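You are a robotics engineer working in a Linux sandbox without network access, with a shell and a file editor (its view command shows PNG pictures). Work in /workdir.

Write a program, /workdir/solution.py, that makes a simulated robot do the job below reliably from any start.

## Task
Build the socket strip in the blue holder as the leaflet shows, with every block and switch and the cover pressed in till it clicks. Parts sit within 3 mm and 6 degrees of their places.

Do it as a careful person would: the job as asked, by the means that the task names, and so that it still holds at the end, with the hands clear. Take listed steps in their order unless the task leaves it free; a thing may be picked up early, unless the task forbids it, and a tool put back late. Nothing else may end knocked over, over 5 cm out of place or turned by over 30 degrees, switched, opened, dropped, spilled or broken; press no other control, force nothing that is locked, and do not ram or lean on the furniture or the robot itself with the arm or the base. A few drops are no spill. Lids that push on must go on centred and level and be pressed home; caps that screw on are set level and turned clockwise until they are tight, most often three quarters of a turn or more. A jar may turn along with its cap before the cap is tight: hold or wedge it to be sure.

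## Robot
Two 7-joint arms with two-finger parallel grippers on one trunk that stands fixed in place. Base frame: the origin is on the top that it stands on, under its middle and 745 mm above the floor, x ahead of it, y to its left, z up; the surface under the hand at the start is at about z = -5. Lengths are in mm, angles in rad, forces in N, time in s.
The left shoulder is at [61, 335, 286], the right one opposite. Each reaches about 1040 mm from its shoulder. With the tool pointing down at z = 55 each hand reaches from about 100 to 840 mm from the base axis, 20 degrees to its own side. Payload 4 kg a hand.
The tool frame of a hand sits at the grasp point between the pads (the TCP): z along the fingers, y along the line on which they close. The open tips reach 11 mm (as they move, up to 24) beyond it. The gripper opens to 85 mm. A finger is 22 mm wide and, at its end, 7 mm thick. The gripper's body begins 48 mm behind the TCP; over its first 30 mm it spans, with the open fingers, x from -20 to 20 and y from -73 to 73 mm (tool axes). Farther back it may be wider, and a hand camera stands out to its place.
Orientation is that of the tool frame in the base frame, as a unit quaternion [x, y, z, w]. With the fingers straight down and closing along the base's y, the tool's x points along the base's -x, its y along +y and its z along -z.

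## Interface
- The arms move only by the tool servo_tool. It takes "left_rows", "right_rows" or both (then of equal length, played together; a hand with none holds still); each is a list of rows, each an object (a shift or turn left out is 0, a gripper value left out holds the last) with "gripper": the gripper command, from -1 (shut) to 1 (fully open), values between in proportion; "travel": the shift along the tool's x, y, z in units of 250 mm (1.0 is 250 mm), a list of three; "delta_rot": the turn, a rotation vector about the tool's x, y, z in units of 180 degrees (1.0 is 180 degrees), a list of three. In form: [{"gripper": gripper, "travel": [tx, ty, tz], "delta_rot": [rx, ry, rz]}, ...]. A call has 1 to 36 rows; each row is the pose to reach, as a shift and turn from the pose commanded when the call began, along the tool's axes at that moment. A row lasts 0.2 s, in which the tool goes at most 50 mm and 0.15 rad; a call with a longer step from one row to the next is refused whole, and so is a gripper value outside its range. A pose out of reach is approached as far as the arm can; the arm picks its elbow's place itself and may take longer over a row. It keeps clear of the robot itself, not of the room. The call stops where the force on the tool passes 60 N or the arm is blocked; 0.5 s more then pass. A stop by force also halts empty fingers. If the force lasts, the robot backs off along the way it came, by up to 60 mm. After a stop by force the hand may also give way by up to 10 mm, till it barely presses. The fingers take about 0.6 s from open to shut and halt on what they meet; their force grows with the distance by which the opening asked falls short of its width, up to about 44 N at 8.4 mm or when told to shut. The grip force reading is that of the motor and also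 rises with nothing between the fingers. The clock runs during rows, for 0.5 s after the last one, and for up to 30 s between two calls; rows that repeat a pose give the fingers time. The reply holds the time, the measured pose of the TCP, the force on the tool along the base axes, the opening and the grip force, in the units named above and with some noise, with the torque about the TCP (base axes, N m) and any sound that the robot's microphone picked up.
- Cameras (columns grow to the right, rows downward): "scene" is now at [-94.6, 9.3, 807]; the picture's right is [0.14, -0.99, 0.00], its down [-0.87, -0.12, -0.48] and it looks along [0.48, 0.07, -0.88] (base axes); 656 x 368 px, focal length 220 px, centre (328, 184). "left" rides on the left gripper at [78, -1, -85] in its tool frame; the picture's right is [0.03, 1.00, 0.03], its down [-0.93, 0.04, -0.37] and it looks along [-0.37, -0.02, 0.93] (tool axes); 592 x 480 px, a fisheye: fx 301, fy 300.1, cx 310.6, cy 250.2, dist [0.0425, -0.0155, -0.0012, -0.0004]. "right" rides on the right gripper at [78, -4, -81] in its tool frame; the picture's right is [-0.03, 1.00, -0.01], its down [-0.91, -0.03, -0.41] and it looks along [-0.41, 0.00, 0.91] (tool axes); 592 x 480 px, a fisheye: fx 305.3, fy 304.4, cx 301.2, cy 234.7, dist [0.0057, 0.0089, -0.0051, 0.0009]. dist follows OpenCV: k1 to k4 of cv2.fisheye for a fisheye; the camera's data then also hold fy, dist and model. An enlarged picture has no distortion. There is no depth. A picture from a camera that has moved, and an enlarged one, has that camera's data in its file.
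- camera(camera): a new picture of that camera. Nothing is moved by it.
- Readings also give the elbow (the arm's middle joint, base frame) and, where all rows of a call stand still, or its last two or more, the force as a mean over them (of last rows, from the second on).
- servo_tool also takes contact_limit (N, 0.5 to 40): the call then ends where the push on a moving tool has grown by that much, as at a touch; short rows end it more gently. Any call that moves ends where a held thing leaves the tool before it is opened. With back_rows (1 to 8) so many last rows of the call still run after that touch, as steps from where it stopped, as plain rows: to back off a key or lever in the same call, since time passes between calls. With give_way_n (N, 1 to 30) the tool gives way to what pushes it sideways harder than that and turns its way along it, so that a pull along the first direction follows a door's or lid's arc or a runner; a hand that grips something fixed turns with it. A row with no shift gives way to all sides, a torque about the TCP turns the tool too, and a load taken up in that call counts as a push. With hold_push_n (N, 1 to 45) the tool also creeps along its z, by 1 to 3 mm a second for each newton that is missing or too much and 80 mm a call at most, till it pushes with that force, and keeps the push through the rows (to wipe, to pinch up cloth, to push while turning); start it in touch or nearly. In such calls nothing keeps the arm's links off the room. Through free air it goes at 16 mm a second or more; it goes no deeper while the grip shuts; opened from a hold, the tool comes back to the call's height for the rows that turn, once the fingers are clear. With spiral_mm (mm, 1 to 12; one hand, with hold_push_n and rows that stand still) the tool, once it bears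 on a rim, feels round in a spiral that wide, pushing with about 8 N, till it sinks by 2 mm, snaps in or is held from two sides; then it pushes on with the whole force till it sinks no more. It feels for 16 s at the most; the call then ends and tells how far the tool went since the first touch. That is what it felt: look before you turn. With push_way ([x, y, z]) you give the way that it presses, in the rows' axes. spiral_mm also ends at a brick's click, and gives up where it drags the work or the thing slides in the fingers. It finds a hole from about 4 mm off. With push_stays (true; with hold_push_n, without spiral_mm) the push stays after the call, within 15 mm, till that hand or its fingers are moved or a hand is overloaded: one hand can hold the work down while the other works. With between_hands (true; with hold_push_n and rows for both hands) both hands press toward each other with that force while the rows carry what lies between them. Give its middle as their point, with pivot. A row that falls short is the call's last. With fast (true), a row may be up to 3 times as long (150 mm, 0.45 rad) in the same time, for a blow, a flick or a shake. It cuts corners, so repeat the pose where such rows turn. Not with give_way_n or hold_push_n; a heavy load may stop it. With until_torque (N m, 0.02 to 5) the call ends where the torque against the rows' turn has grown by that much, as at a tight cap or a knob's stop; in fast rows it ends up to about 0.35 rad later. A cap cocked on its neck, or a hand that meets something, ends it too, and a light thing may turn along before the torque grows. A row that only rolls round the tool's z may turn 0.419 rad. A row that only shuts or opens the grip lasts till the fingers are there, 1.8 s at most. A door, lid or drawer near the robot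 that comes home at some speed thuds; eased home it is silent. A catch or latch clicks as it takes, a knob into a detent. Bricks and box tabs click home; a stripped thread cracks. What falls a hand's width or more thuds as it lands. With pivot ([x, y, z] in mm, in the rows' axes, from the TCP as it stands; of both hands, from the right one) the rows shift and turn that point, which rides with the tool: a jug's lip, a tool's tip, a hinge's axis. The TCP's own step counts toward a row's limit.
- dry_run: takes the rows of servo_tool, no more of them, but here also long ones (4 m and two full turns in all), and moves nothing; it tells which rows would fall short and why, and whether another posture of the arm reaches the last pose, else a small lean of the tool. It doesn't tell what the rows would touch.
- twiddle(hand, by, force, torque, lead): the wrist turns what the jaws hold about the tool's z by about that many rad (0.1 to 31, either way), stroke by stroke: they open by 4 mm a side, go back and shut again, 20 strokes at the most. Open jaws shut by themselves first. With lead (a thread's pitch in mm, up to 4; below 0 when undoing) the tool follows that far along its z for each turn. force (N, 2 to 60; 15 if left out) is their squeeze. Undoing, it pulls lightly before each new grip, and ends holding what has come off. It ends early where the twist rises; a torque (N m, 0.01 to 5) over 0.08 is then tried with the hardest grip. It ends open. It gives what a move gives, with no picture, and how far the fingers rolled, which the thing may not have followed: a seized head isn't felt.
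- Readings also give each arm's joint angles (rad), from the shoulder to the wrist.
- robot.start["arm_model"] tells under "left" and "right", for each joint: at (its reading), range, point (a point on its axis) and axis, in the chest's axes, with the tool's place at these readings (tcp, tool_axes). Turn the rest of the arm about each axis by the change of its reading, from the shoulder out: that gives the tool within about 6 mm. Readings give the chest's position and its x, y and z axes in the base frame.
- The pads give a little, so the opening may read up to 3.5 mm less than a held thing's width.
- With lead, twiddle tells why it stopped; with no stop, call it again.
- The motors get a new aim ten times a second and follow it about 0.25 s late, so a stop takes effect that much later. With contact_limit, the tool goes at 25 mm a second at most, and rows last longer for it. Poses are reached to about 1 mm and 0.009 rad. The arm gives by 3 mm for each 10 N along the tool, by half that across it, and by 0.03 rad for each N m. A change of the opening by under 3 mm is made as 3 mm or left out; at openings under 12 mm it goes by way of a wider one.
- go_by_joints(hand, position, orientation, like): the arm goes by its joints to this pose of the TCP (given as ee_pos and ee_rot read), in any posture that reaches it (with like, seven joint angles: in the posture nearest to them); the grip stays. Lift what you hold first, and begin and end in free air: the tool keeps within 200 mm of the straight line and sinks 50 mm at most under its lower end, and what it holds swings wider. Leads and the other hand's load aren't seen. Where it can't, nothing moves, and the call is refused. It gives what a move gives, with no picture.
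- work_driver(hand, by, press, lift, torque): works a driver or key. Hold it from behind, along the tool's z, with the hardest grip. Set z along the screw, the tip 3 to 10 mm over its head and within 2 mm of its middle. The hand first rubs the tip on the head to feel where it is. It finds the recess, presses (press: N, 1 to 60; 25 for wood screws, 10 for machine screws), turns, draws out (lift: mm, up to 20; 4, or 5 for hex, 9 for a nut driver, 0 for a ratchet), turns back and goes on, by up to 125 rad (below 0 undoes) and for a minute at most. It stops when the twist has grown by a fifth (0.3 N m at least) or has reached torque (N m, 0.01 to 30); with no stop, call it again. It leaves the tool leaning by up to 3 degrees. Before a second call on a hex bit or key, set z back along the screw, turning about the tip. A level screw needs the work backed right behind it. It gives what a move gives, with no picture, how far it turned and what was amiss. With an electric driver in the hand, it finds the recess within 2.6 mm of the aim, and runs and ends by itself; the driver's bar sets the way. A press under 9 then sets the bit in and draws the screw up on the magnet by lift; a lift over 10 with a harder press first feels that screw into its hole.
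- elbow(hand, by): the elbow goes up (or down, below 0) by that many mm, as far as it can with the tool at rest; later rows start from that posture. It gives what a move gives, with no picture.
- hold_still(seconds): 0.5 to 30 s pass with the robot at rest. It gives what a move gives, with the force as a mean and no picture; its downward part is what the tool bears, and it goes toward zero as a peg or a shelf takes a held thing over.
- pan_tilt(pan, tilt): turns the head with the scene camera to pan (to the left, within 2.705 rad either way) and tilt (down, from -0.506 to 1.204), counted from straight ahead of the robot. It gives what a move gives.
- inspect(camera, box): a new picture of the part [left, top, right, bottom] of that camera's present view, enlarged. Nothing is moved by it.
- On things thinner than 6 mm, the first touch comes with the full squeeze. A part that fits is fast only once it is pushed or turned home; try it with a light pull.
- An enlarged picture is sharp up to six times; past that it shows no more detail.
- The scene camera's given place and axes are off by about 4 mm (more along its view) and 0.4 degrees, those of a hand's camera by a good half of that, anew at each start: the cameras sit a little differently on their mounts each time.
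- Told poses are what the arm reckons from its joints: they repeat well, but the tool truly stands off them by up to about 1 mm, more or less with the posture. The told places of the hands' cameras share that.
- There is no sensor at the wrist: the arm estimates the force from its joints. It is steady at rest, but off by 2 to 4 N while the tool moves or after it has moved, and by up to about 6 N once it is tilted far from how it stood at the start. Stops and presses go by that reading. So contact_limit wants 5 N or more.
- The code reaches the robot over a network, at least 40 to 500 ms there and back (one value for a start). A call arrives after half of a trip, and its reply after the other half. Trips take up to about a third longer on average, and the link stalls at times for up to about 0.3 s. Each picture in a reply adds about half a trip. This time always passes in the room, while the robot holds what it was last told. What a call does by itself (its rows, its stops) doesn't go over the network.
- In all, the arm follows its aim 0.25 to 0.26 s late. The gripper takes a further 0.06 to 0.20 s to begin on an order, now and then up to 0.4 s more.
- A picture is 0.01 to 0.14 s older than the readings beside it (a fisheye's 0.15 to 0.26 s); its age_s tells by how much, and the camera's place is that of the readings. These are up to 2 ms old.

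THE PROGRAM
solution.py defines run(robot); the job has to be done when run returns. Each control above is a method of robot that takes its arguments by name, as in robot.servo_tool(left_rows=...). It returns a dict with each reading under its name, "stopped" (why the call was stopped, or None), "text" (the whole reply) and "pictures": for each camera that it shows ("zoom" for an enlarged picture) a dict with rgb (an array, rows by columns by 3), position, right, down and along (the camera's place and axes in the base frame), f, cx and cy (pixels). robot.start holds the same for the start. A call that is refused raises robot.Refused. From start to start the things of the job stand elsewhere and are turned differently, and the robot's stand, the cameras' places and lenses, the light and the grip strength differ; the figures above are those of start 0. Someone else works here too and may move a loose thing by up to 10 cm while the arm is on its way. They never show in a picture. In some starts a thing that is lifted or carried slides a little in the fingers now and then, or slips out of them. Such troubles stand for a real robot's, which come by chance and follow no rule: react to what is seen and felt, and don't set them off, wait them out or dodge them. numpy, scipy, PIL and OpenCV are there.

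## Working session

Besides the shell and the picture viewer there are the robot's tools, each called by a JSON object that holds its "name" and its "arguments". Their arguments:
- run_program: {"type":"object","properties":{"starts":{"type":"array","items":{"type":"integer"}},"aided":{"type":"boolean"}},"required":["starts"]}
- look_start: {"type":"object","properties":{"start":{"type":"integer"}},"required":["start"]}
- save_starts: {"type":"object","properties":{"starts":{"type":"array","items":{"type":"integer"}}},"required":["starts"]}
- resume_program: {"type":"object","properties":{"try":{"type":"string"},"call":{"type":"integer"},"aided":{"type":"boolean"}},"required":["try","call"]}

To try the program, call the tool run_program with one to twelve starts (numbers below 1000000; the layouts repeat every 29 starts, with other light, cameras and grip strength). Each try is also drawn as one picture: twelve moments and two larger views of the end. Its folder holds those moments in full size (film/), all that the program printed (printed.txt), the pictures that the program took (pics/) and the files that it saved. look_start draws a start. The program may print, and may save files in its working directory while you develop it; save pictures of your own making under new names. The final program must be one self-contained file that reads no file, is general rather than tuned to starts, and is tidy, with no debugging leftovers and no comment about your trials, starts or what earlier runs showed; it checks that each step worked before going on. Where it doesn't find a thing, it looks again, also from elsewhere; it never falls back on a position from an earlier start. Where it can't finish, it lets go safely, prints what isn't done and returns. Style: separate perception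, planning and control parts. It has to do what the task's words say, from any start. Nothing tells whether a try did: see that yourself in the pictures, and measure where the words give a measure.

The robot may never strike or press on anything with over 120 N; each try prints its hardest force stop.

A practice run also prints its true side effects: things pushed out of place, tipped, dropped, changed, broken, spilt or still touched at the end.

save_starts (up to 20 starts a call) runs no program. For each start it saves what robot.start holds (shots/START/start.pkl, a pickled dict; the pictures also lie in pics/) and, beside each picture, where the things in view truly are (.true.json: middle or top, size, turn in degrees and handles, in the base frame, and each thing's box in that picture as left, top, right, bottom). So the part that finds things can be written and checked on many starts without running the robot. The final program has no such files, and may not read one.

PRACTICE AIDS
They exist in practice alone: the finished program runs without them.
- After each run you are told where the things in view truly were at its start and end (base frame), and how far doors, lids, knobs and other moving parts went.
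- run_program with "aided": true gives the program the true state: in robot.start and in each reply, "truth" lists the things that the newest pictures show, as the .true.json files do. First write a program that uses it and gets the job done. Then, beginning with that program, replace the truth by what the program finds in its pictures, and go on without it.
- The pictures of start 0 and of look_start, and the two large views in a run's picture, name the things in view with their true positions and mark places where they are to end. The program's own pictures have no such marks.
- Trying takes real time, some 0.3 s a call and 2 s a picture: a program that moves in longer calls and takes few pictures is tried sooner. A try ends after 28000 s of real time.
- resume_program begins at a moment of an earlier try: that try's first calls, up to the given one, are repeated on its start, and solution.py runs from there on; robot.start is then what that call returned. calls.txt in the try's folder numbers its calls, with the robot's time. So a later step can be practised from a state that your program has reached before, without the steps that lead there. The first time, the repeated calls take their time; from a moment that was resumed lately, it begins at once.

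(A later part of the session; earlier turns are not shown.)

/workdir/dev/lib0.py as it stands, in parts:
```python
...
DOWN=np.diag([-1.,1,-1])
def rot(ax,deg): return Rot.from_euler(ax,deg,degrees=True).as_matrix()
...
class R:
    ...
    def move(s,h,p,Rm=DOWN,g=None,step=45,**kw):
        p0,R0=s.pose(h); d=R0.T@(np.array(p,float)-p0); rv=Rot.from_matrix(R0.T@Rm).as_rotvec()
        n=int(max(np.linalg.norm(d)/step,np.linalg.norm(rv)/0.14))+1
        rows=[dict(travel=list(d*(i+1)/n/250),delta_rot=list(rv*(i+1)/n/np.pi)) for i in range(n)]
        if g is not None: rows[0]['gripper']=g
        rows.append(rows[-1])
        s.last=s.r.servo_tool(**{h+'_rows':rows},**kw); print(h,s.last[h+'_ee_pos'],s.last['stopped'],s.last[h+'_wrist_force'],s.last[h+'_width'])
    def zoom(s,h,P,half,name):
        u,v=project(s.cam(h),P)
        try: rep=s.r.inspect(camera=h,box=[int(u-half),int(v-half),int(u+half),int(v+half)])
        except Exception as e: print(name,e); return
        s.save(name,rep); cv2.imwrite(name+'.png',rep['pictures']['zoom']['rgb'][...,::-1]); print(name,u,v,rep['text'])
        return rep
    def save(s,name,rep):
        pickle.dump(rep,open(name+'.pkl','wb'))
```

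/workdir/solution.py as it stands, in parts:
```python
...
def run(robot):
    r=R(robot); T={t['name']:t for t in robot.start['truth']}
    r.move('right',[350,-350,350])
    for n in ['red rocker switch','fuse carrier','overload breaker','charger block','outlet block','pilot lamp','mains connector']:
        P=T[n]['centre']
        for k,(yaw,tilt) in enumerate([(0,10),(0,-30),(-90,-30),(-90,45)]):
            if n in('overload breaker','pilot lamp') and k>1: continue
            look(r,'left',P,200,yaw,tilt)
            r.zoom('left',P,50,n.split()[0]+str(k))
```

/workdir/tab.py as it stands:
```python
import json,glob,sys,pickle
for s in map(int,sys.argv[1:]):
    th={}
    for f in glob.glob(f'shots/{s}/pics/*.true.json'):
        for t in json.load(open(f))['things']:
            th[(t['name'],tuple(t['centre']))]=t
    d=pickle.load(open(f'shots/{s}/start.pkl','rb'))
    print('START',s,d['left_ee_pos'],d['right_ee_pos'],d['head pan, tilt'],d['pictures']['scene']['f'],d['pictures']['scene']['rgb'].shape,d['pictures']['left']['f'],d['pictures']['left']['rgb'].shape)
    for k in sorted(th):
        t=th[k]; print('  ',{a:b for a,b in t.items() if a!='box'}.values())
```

View /tmp/m.png

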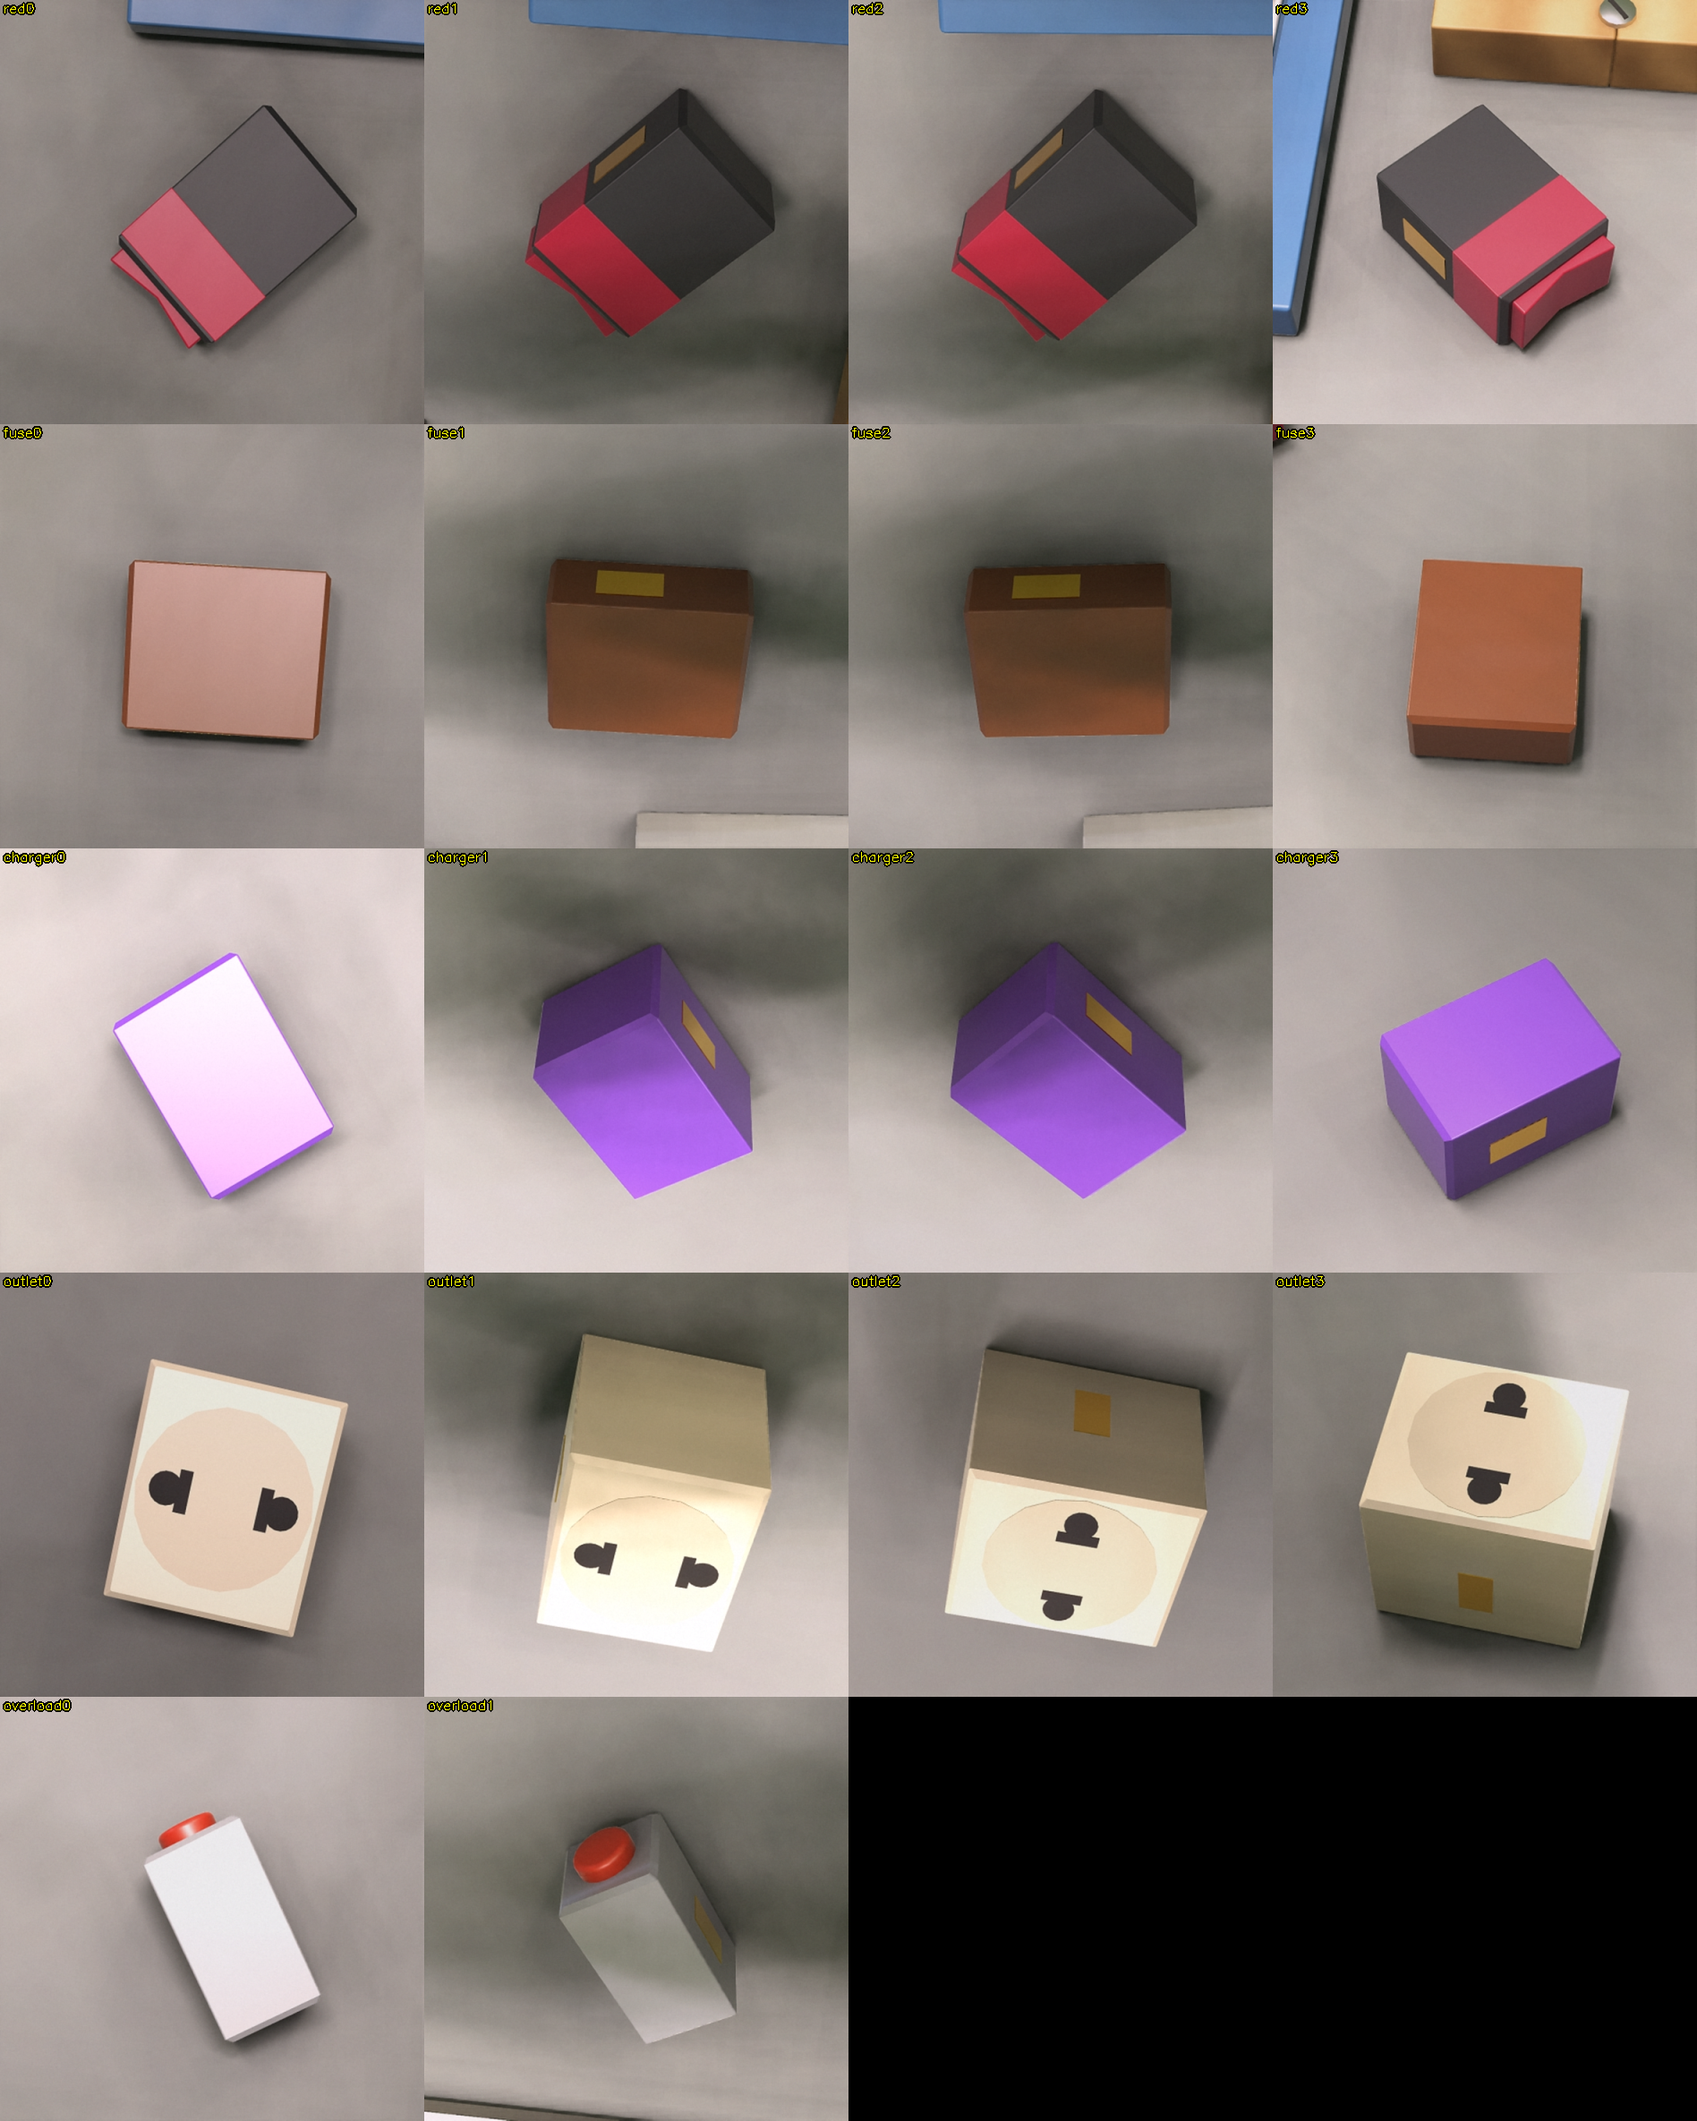

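View /workdir/runs/005_start0/film.png

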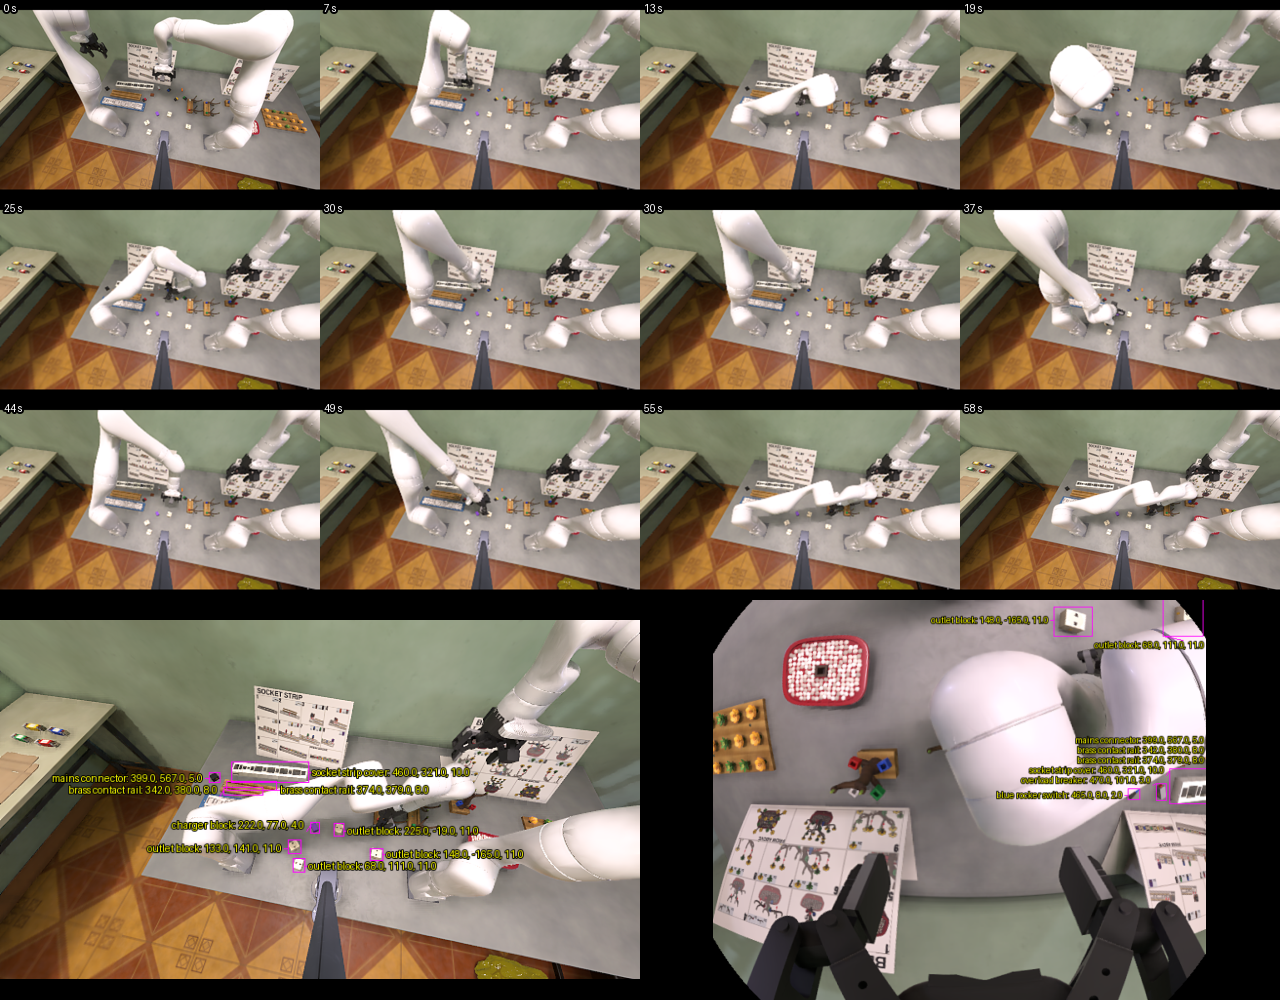

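```bash
cd /workdir; python3 tab.py 0 1 2 3 4 5 6 7 8 9 10 11 | sed 's/dict_values//' | grep -E "START|rail|cover" | cut -c1-110; python3 tab.py 6 7 8 9 10 11 | sed 's/dict_values//' | grep -vE "rail|cover" | cut -c1-100 | awk '{$1=$1};1' | sed 's/\.0//g; s/rocker switch//'; python3 -c "
import pickle,numpy as np,cv2
ims=[]
for s in range(12):
    d=pickle.load(open(f'shots/{s}/start.pkl','rb'))
    h='left' if s in(5,9) else 'right'
    ims.append(d['pictures'][h]['rgb'][::-1,::-1][60:])
m=np.vstack([np.hstack(ims[i*3:i*3+3]) for i in range(4)])
cv2.imwrite('/tmp/m.png',m[...,::-1])
"
```

```text
START 0 [446.7, 498.1, 327.8] [372.5, 50.7, 252.5] [0.141, 1.066] 219.6 (368, 656, 3) 301.0 (480, 592, 3)
   (['brass contact rail', [342.0, 380.0, 8.0], [244.0, 2.0, 19.0], -92.0, 0, [-2.0, 17.0]])
   (['brass contact rail', [374.0, 379.0, 8.0], [244.0, 2.0, 19.0], -92.0, 0, [-2.0, 17.0]])
   (['socket strip cover', [460.0, 321.0, 10.0], [343.0, 54.0, 31.0], -88.0, 0, [-5.0, 26.0]])
START 1 [392.4, 558.0, 326.2] [375.9, 9.8, 261.5] [0.347, 1.129] 291.5 (368, 656, 3) 314.3 (480, 592, 3)
   (['brass contact rail', [243.0, 428.0, 8.0], [267.0, 2.0, 21.0], -84.0, 0, [-2.0, 18.0]])
   (['brass contact rail', [278.0, 432.0, 8.0], [267.0, 2.0, 21.0], -84.0, 0, [-2.0, 18.0]])
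   (['socket strip cover', [354.0, 411.0, 10.0], [375.0, 60.0, 34.0], -80.0, 0, [-7.0, 27.0]])
START 2 [399.3, 455.3, 324.7] [371.6, 60.4, 270.0] [0.134, 1.155] 253.3 (368, 656, 3) 282.4 (480, 592, 3)
   (['brass contact rail', [335.0, 375.0, 5.0], [267.0, 2.0, 21.0], -95.0, 0, [-5.0, 16.0]])
   (['brass contact rail', [369.0, 372.0, 5.0], [267.0, 2.0, 21.0], -95.0, 0, [-5.0, 16.0]])
   (['socket strip cover', [426.0, 387.0, 8.0], [375.0, 60.0, 34.0], -92.0, 0, [-9.0, 25.0]])
START 3 [414.1, 470.2, 330.9] [373.9, 38.3, 295.2] [0.295, 1.065] 226.9 (368, 656, 3) 298.9 (480, 592, 3)
   (['brass contact rail', [344.0, 375.0, 14.0], [267.0, 2.0, 21.0], -90.0, 0, [4.0, 24.0]])
   (['brass contact rail', [379.0, 375.0, 14.0], [267.0, 2.0, 21.0], -90.0, 0, [4.0, 24.0]])
   (['socket strip cover', [466.0, 411.0, 16.0], [375.0, 60.0, 34.0], -96.0, 0, [0.0, 33.0]])
START 4 [482.6, 400.2, 305.8] [375.6, -18.4, 313.8] [0.508, 1.0] 224.1 (368, 656, 3) 278.5 (480, 592, 3)
   (['brass contact rail', [316.0, 274.0, 9.0], [261.0, 2.0, 20.0], -86.0, 0, [-1.0, 19.0]])
   (['brass contact rail', [350.0, 276.0, 9.0], [261.0, 2.0, 20.0], -86.0, 0, [-1.0, 19.0]])
   (['socket strip cover', [414.0, 247.0, 11.0], [367.0, 58.0, 33.0], -88.0, 0, [-5.0, 28.0]])
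START 5 [535.6, 92.4, 237.6] [472.6, -412.1, 319.3] [-0.239, 0.956] 255.6 (368, 656, 3) 320.1 (480, 592, 3)
   (['brass contact rail', [333.0, 110.0, 5.0], [267.0, 2.0, 21.0], -92.0, 0, [-5.0, 15.0]])
   (['brass contact rail', [367.0, 109.0, 5.0], [267.0, 2.0, 21.0], -92.0, 0, [-5.0, 15.0]])
   (['socket strip cover', [444.0, 84.0, 8.0], [375.0, 60.0, 34.0], -89.0, 0, [-9.0, 25.0]])
START 6 [385.4, 537.7, 321.9] [373.2, 47.2, 258.4] [0.445, 1.157] 273.6 (368, 656, 3) 278.6 (480, 592, 3)
   (['brass contact rail', [250.0, 303.0, 6.0], [261.0, 2.0, 20.0], -85.0, 0, [-4.0, 16.0]])
   (['brass contact rail', [284.0, 306.0, 6.0], [261.0, 2.0, 20.0], -85.0, 0, [-4.0, 16.0]])
   (['socket strip cover', [381.0, 329.0, 9.0], [367.0, 58.0, 33.0], 89.0, 0, [-8.0, 25.0]])
START 7 [485.3, 245.5, 321.5] [434.0, -151.3, 311.2] [0.01, 1.157] 271.0 (368, 656, 3) 284.3 (480, 592, 3)
   (['brass contact rail', [318.0, 167.0, 11.0], [244.0, 2.0, 19.0], -93.0, 0, [2.0, 21.0]])
   (['brass contact rail', [350.0, 166.0, 11.0], [244.0, 2.0, 19.0], -93.0, 0, [2.0, 21.0]])
   (['socket strip cover', [402.0, 152.0, 14.0], [343.0, 54.0, 31.0], -91.0, 0, [-2.0, 29.0]])
START 8 [440.4, 318.5, 269.0] [456.0, -59.7, 277.2] [0.45, 1.126] 296.5 (368, 656, 3) 275.7 (480, 592, 3)
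   (['brass contact rail', [299.0, 250.0, 7.0], [246.0, 2.0, 19.0], -94.0, 0, [-2.0, 17.0]])
   (['brass contact rail', [331.0, 248.0, 7.0], [246.0, 2.0, 19.0], -94.0, 0, [-2.0, 17.0]])
   (['socket strip cover', [420.0, 235.0, 10.0], [346.0, 55.0, 31.0], -98.0, 0, [-6.0, 25.0]])
START 9 [427.1, 170.3, 304.8] [438.1, -139.0, 280.4] [-0.148, 1.161] 278.8 (368, 656, 3) 282.8 (480, 592, 3)
   (['brass contact rail', [307.0, 239.0, 7.0], [267.0, 2.0, 21.0], -84.0, 0, [-3.0, 18.0]])
   (['brass contact rail', [341.0, 243.0, 7.0], [267.0, 2.0, 21.0], -84.0, 0, [-3.0, 18.0]])
   (['socket strip cover', [422.0, 235.0, 10.0], [375.0, 60.0, 34.0], -91.0, 0, [-7.0, 27.0]])
START 10 [371.3, 477.8, 328.8] [375.9, -16.1, 294.3] [0.295, 1.08] 294.8 (368, 656, 3) 278.3 (480, 592, 3)
   (['brass contact rail', [355.0, 378.0, 4.0], [243.0, 2.0, 19.0], -95.0, 0, [-5.0, 13.0]])
   (['brass contact rail', [386.0, 375.0, 4.0], [243.0, 2.0, 19.0], -95.0, 0, [-5.0, 13.0]])
   (['socket strip cover', [478.0, 376.0, 6.0], [341.0, 54.0, 31.0], -89.0, 0, [-9.0, 22.0]])
START 11 [442.5, 125.5, 338.1] [484.6, -245.8, 232.8] [0.079, 1.124] 302.1 (368, 656, 3) 305.5 (480, 592, 3)
   (['brass contact rail', [340.0, 177.0, 7.0], [263.0, 2.0, 20.0], -94.0, 0, [-4.0, 17.0]])
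   (['brass contact rail', [374.0, 175.0, 7.0], [263.0, 2.0, 20.0], -94.0, 0, [-4.0, 17.0]])
   (['socket strip cover', [460.0, 230.0, 9.0], [370.0, 59.0, 33.0], -93.0, 0, [-8.0, 26.0]])
START 6 [385.4, 537.7, 321.9] [373.2, 47.2, 258.4] [0.445, 1.157] 273.6 (368, 656, 3) 278.6 (480, 59
(['blue ', [116, 135, -1], [15, 24, 37], -25, 90, [-8, 7]])
(['charger block', [262, 494, 2], [20, 24, 34], -150, 90, [-8, 12]])
(['fuse carrier', [381, -2, -2], [12, 28, 34], 96, 90, [-8, 4]])
(['green ', [387, 70, -1], [15, 24, 37], 173, 90, [-8, 7]])
(['mains connector', [360, -111, 3], [22, 30, 34], -114, 90, [-8, 14]])
(['outlet block', [59, 116, 9], [38, 32, 34], -34, 0, [-8, 26]])
(['outlet block', [134, -205, 9], [38, 32, 34], 23, 0, [-8, 26]])
(['outlet block', [183, -76, 9], [38, 32, 34], 178, 0, [-8, 26]])
(['outlet block', [272, 29, 9], [38, 32, 34], 84, 0, [-8, 26]])
(['overload breaker', [311, 134, 1], [18, 18, 37], 90, 90, [-8, 10]])
(['pilot lamp', [193, 26, -2], [12, 12, 34], -141, 90, [-8, 4]])
(['red ', [330, 79, -1], [15, 24, 37], -54, 90, [-8, 7]])
(['yellow ', [240, -52, -1], [15, 24, 37], -64, 90, [-8, 7]])
START 7 [485.3, 245.5, 321.5] [434, -151.3, 311.2] [01, 1.157] 271 (368, 656, 3) 284.3 (480, 5
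(['blue ', [147, -114, 5], [14, 23, 35], 129, 90, [-2, 12]])
(['charger block', [58, -244, 7], [19, 23, 32], -69, 90, [-2, 17]])
(['fuse carrier', [473, 9, 4], [11, 26, 32], 73, 90, [-2, 9]])
(['green ', [315, -66, 5], [14, 23, 35], -56, 90, [-2, 12]])
(['mains connector', [442, -109, 8], [21, 28, 32], -178, 90, [-2, 19]])
(['outlet block', [48, -152, 14], [36, 30, 32], -109, 0, [-2, 30]])
(['outlet block', [349, -249, 14], [36, 30, 32], -69, 0, [-2, 30]])
(['outlet block', [357, -174, 14], [36, 30, 32], 105, 0, [-2, 30]])
(['outlet block', [378, 372, 14], [36, 30, 32], -108, 0, [-2, 30]])
(['overload breaker', [167, -31, 6], [17, 17, 35], 22, 90, [-2, 15]])
(['pilot lamp', [494, 133, 4], [11, 11, 32], -92, 90, [-2, 9]])
(['red ', [229, -252, 5], [14, 23, 35], -122, 90, [-2, 12]])
(['yellow ', [265, -79, 5], [14, 23, 35], -18, 90, [-2, 12]])
START 8 [440.4, 318.5, 269] [456, -59.7, 277.2] [0.45, 1.126] 296.5 (368, 656, 3) 275.7 (480, 59
(['blue ', [310, -92, 1], [14, 23, 35], 11, 90, [-6, 8]])
(['charger block', [354, -190, 3], [19, 23, 32], -123, 90, [-6, 13]])
(['fuse carrier', [80, -106, 0], [11, 26, 32], -34, 90, [-6, 5]])
(['green ', [104, 48, 1], [14, 23, 35], 101, 90, [-6, 8]])
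(['mains connector', [157, -152, 4], [21, 28, 32], 134, 90, [-6, 15]])
(['outlet block', [214, 492, 10], [36, 30, 32], -115, 0, [-6, 26]])
(['outlet block', [283, -14, 10], [36, 30, 32], 178, 0, [-6, 26]])
(['outlet block', [284, -163, 10], [36, 30, 32], 113, 0, [-6, 26]])
(['outlet block', [356, 10, 10], [36, 30, 32], 55, 0, [-6, 26]])
(['overload breaker', [195, -43, 3], [17, 17, 35], 21, 90, [-6, 11]])
(['pilot lamp', [204, 34, 0], [11, 11, 32], -23, 90, [-6, 5]])
(['red ', [487, -170, 1], [14, 23, 35], 26, 90, [-6, 8]])
(['yellow ', [124, -250, 1], [14, 23, 35], -94, 90, [-6, 8]])
START 9 [427.1, 170.3, 304.8] [438.1, -139, 280.4] [-0.148, 1.161] 278.8 (368, 656, 3) 282.8 (480,
(['blue ', [401, -175, 1], [15, 25, 38], -122, 90, [-7, 8]])
(['charger block', [322, -92, 3], [21, 25, 35], 50, 90, [-7, 13]])
(['fuse carrier', [203, -43, -1], [12, 29, 35], -124, 90, [-7, 5]])
(['green ', [437, 12, 1], [15, 25, 38], -28, 90, [-7, 8]])
(['mains connector', [374, -10, 4], [23, 31, 35], 154, 90, [-7, 16]])
(['outlet block', [312, 431, 10], [39, 33, 35], 8, 0, [-7, 28]])
(['outlet block', [398, -105, 10], [39, 33, 35], 170, 0, [-7, 28]])
(['outlet block', [426, -233, 10], [39, 33, 35], -23, 0, [-7, 28]])
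(['outlet block', [461, -111, 10], [39, 33, 35], 99, 0, [-7, 28]])
(['overload breaker', [72, -154, 2], [18, 18, 38], -107, 90, [-7, 11]])
(['pilot lamp', [154, 16, -1], [12, 12, 35], 87, 90, [-7, 5]])
(['red ', [264, -240, 1], [15, 25, 38], 24, 90, [-7, 8]])
(['yellow ', [262, -126, 1], [15, 25, 38], -146, 90, [-7, 8]])
START 10 [371.3, 477.8, 328.8] [375.9, -16.1, 294.3] [0.295, 18] 294.8 (368, 656, 3) 278.3 (480, 5
(['blue ', [254, -74, -2], [14, 22, 35], -121, 90, [-9, 5]])
(['charger block', [400, 107, 0], [19, 22, 32], -136, 90, [-9, 10]])
(['fuse carrier', [212, -124, -3], [11, 26, 32], -5, 90, [-9, 2]])
(['green ', [204, 71, -2], [14, 22, 35], 110, 90, [-9, 5]])
(['mains connector', [486, 607, 1], [21, 28, 32], 168, 90, [-9, 11]])
(['outlet block', [141, -55, 7], [35, 30, 32], -159, 0, [-9, 23]])
(['outlet block', [228, 12, 7], [35, 30, 32], -88, 0, [-9, 23]])
(['outlet block', [364, 31, 7], [35, 30, 32], 48, 0, [-9, 23]])
(['outlet block', [394, 194, 7], [35, 30, 32], -38, 0, [-9, 23]])
(['overload breaker', [352, 126, -1], [17, 17, 35], 135, 90, [-9, 8]])
(['pilot lamp', [318, 71, -3], [11, 11, 32], -145, 90, [-9, 2]])
(['red ', [283, 19, -2], [14, 22, 35], -87, 90, [-9, 5]])
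(['yellow ', [260, 165, -2], [14, 22, 35], -5, 90, [-9, 5]])
START 11 [442.5, 125.5, 338.1] [484.6, -245.8, 232.8] [079, 1.124] 302.1 (368, 656, 3) 305.5 (480,
(['blue ', [512, -340, 0], [15, 24, 37], -23, 90, [-8, 8]])
(['charger block', [225, -270, 3], [20, 24, 34], 89, 90, [-8, 13]])
(['fuse carrier', [403, -27, -1], [12, 28, 34], 93, 90, [-8, 5]])
(['green ', [553, -265, 0], [15, 24, 37], -15, 90, [-8, 8]])
(['mains connector', [171, -45, 4], [22, 30, 34], -57, 90, [-8, 15]])
(['outlet block', [67, -122, 10], [38, 32, 34], 22, 0, [-8, 27]])
(['outlet block', [229, -114, 10], [38, 32, 34], -150, 0, [-8, 27]])
(['outlet block', [343, 382, 10], [38, 32, 34], 100, 0, [-8, 27]])
(['outlet block', [429, -203, 10], [38, 32, 34], 163, 0, [-8, 27]])
(['overload breaker', [174, -355, 2], [18, 18, 37], 21, 90, [-8, 11]])
(['pilot lamp', [401, -102, -1], [12, 12, 34], -87, 90, [-8, 5]])
(['red ', [378, -228, 0], [15, 24, 37], 92, 90, [-8, 8]])
(['yellow ', [354, -316, 0], [15, 24, 37], -50, 90, [-8, 8]])
```

View /tmp/m.png

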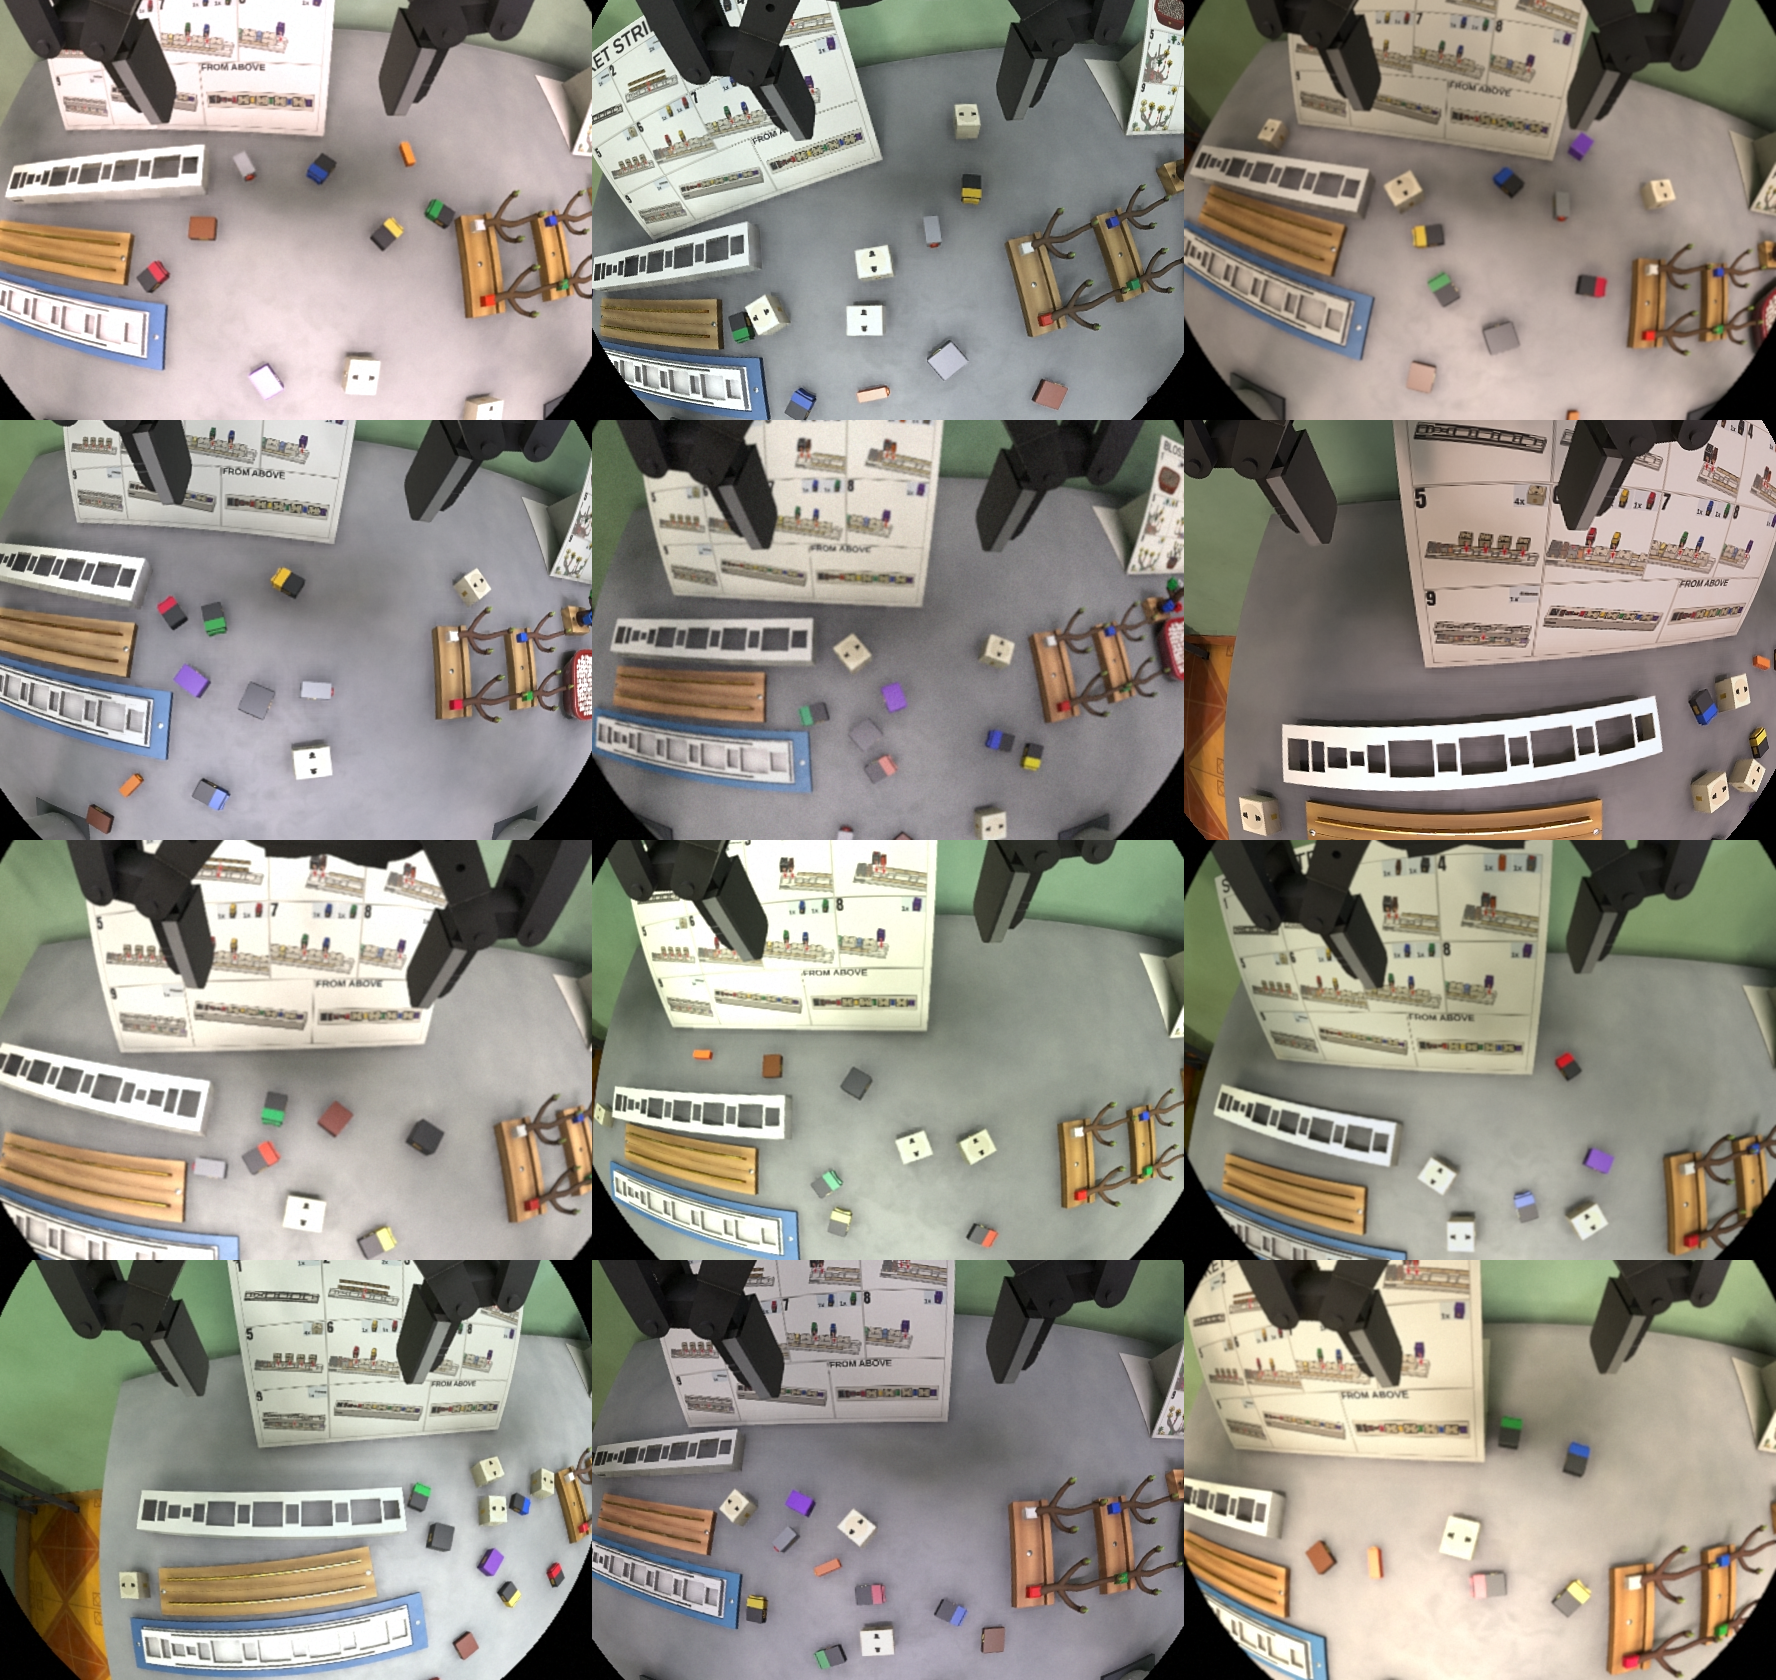

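```bash
cd /workdir; cat dev/lib0.py > solution.py; cat >> solution.py <<'E'
def look(r,h,P,dist,yaw,tilt):
    Rm=rot('z',yaw)@rot('y',tilt)@DOWN
    c=r.mount[h]
    d=rot('y',12)@c['along']
    p=np.array(P)-Rm@(c['position']+d*dist)
    r.move(h,p,Rm); print(p.round(1), r.last[h+'_joint angles'])
def run(robot):
    r=R(robot)
    r.move('right',[350,-150,250])
    for i,y in enumerate((240,330,420,520)):
        look(r,'left',[275,y,10],220,0,10); r.zoom('left',[275,y,10],80,f'top{i}')
        r.zoom('left',[358,y,10],80,f'rail{i}')
    for i,y in enumerate((240,520)):
        look(r,'left',[275,y,10],220,0,45); r.zoom('left',[275,y,10],80,f'far{i}')
    for i,y in enumerate((520,240)):
        look(r,'left',[275,y,10],220,60,-25); r.zoom('left',[275,y,10],80,f'near{i}')
        r.zoom('left',[358,y+(-40,40)[i],10],60,f'railn{i}')
        r.zoom('left',[460,y+(-80,-40)[i],10],60,f'covern{i}')
    r.move('left',[330,150,150],rot('z',90)@DOWN)
    r.move('right',[330,-60,120],rot('z',90)@rot('y',-70)@DOWN)
    for k,g in enumerate((1,0,-0.45,-1)):
        r.move('left',[330,150,150],rot('z',90)@DOWN,g=g); r.last=robot.hold_still(seconds=1); print(r.last['left_width'],r.last['left_ee_pos'])
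        r.zoom('right',[330,150,190],100,f'grip{k}'); r.save(f'gripl{k}',r.last)
    r.move('left',[330,150,150],rot('z',180)@DOWN); r.last=robot.hold_still(seconds=1)
    r.zoom('right',[330,150,220],130,f'grip4'); r.save(f'gripl4',r.last)
    r.zoom('right',[330,150,150],50,f'grip5'); r.save(f'gripl5',r.last)
    r.save('closed',robot.camera(camera='left'))
    r.save('rr',robot.camera(camera='right'))
    print(robot.dry_run(left_rows=[dict(travel=[0,0,-0.2]),dict(travel=[3,0,0])]))
    print(robot.dry_run(left_rows=[dict(delta_rot=[0,0,0.6]),dict(delta_rot=[0,0,1.2]),dict(delta_rot=[0,0,1.8])]))
    print(r.last)
E
```

```text
(no output)
```

{"name": "run_program", "arguments": {"starts": [0], "aided": true}}

```text
start 0: the program ran to its end; ended at 36 s after 47 calls; force stops 0; side effects: none; picture: runs/006_start0/film.png
truly, at the start (base frame, mm): brass contact rail middle [342.0, 380.0, 8.0], turned -92.0 degrees; brass contact rail middle [374.0, 379.0, 8.0], turned -92.0 degrees; mains connector middle [399.0, 567.0, 5.0], turned -165.0 degrees; fuse carrier middle [393.0, 150.0, 0.0], turned -99.0 degrees; overload breaker middle [470.0, 101.0, 3.0], turned -153.0 degrees; pilot lamp middle [485.0, -109.0, 0.0], turned -103.0 degrees; red rocker switch middle [334.0, 207.0, 2.0], turned -47.0 degrees; outlet block middle [68.0, 111.0, 11.0], turned -10.0 degrees; yellow rocker switch middle [379.0, -64.0, 2.0], turned -51.0 degrees; outlet block middle [148.0, -165.0, 11.0], turned -98.0 degrees; green rocker switch middle [400.0, -137.0, 2.0], turned 53.0 degrees; outlet block middle [133.0, 141.0, 11.0], turned -52.0 degrees; blue rocker switch middle [465.0, 8.0, 2.0], turned 140.0 degrees; outlet block middle [225.0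, -19.0, 11.0], turned -11.0 degrees; charger block middle [222.0, 77.0, 4.0], turned 39.0 degrees; socket strip cover middle [460.0, 321.0, 10.0], turned -88.0 degrees
truly, at the end (base frame, mm): brass contact rail middle [342.0, 380.0, 8.0], turned -92.0 degrees; brass contact rail middle [374.0, 379.0, 8.0], turned -92.0 degrees; mains connector middle [399.0, 567.0, 5.0], turned -165.0 degrees; fuse carrier middle [393.0, 150.0, 0.0], turned -99.0 degrees; overload breaker middle [470.0, 101.0, 3.0], turned -153.0 degrees; pilot lamp middle [485.0, -109.0, 0.0], turned -103.0 degrees; red rocker switch middle [334.0, 207.0, 2.0], turned -47.0 degrees; outlet block middle [68.0, 111.0, 11.0], turned -10.0 degrees; yellow rocker switch middle [379.0, -64.0, 2.0], turned -51.0 degrees; outlet block middle [148.0, -165.0, 11.0], turned -98.0 degrees; green rocker switch middle [400.0, -137.0, 2.0], turned 53.0 degrees; outlet block middle [133.0, 141.0, 11.0], turned -52.0 degrees; blue rocker switch middle [465.0, 8.0, 2.0], turned 140.0 degrees; outlet block middle [225.0, -19.0, 11.0], turned -11.0 degrees; charger block middle [222.0, 77.0, 4.0], turned 39.0 degrees; socket strip cover middle [460.0, 321.0, 10.0], turned -88.0 degrees
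2.096, -0.098, 0.794, 2.887], 'right_elbow': [84.9, -323.9, 705.8], 'chest position': [0.0, 0.1, 285.9], 'chest axes': [[1.0, 0.0, 0.0], [0.0, 1.0, 0.0], [0.0, 0.0, 1.0]], 'head pan, tilt': [0.141, 1.066], 'truth': [{'name': 'brass contact rail', 'centre': [342.0, 380.0, 8.0], 'size': [244.0, 2.0, 19.0], 'yaw': -92.0, 'tilt': 0, 'foot_top_z': [-2.0, 17.0]}, {'name': 'brass contact rail', 'centre': [374.0, 379.0, 8.0], 'size': [244.0, 2.0, 19.0], 'yaw': -92.0, 'tilt': 0, 'foot_top_z': [-2.0, 17.0]}, {'name': 'mains connector', 'centre': [399.0, 567.0, 5.0], 'size': [21.0, 28.0, 32.0], 'yaw': -165.0, 'tilt': 90, 'foot_top_z': [-5.0, 15.0]}, {'name': 'fuse carrier', 'centre': [393.0, 150.0, 0.0], 'size': [11.0, 26.0, 32.0], 'yaw': -99.0, 'tilt': 90, 'foot_top_z': [-5.0, 6.0]}, {'name': 'overload breaker', 'centre': [470.0, 101.0, 3.0], 'size': [17.0, 17.0, 35.0], 'yaw': -153.0, 'tilt': 90, 'foot_top_z': [-5.0, 12.0]}, {'name': 'pilot lamp', 'centre': [485.0, -109.0, 0.0], 'size': [11.0, 11.0, 32.0], 'yaw': -103.0, 'tilt': 90, 'foot_top_z': [-5.0, 6.0]}, {'name': 'red rocker switch', 'centre': [334.0, 207.0, 2.0], 'size': [14.0, 23.0, 35.0], 'yaw': -47.0, 'tilt': 90, 'foot_top_z': [-5.0, 9.0]}, {'name': 'outlet block', 'centre': [68.0, 111.0, 11.0], 'size': [36.0, 30.0, 32.0], 'yaw': -10.0, 'tilt': 0, 'foot_top_z': [-5.0, 27.0]}, {'name': 'yellow rocker switch', 'centre': [379.0, -64.0, 2.0], 'size': [14.0, 23.0, 35.0], 'yaw': -51.0, 'tilt': 90, 'foot_top_z': [-5.0, 9.0]}, {'name': 'outlet block', 'centre': [148.0, -165.0, 11.0], 'size': [36.0, 30.0, 32.0], 'yaw': -98.0, 'tilt': 0, 'foot_top_z': [-5.0, 27.0]}, {'name': 'green rocker switch', 'centre': [400.0, -137.0, 2.0], 'size': [14.0, 23.0, 35.0], 'yaw': 53.0, 'tilt': 90, 'foot_top_z': [-5.0, 9.0]}, {'name': 'outlet block',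 'centre': [133.0, 141.0, 11.0], 'size': [36.0, 30.0, 32.0], 'yaw': -52.0, 'tilt': 0, 'foot_top_z': [-5.0, 27.0]}, {'name': 'blue rocker switch', 'centre': [465.0, 8.0, 2.0], 'size': [14.0, 23.0, 35.0], 'yaw': 140.0, 'tilt': 90, 'foot_top_z': [-5.0, 9.0]}, {'name': 'outlet block', 'centre': [225.0, -19.0, 11.0], 'size': [36.0, 30.0, 32.0], 'yaw': -11.0, 'tilt': 0, 'foot_top_z': [-5.0, 27.0]}, {'name': 'charger block', 'centre': [222.0, 77.0, 4.0], 'size': [19.0, 23.0, 32.0], 'yaw': 39.0, 'tilt': 90, 'foot_top_z': [-5.0, 13.0]}, {'name': 'socket strip cover', 'centre': [460.0, 321.0, 10.0], 'size': [343.0, 54.0, 31.0], 'yaw': -88.0, 'tilt': 0, 'foot_top_z': [-5.0, 26.0]}], 'pictures': {}}
```

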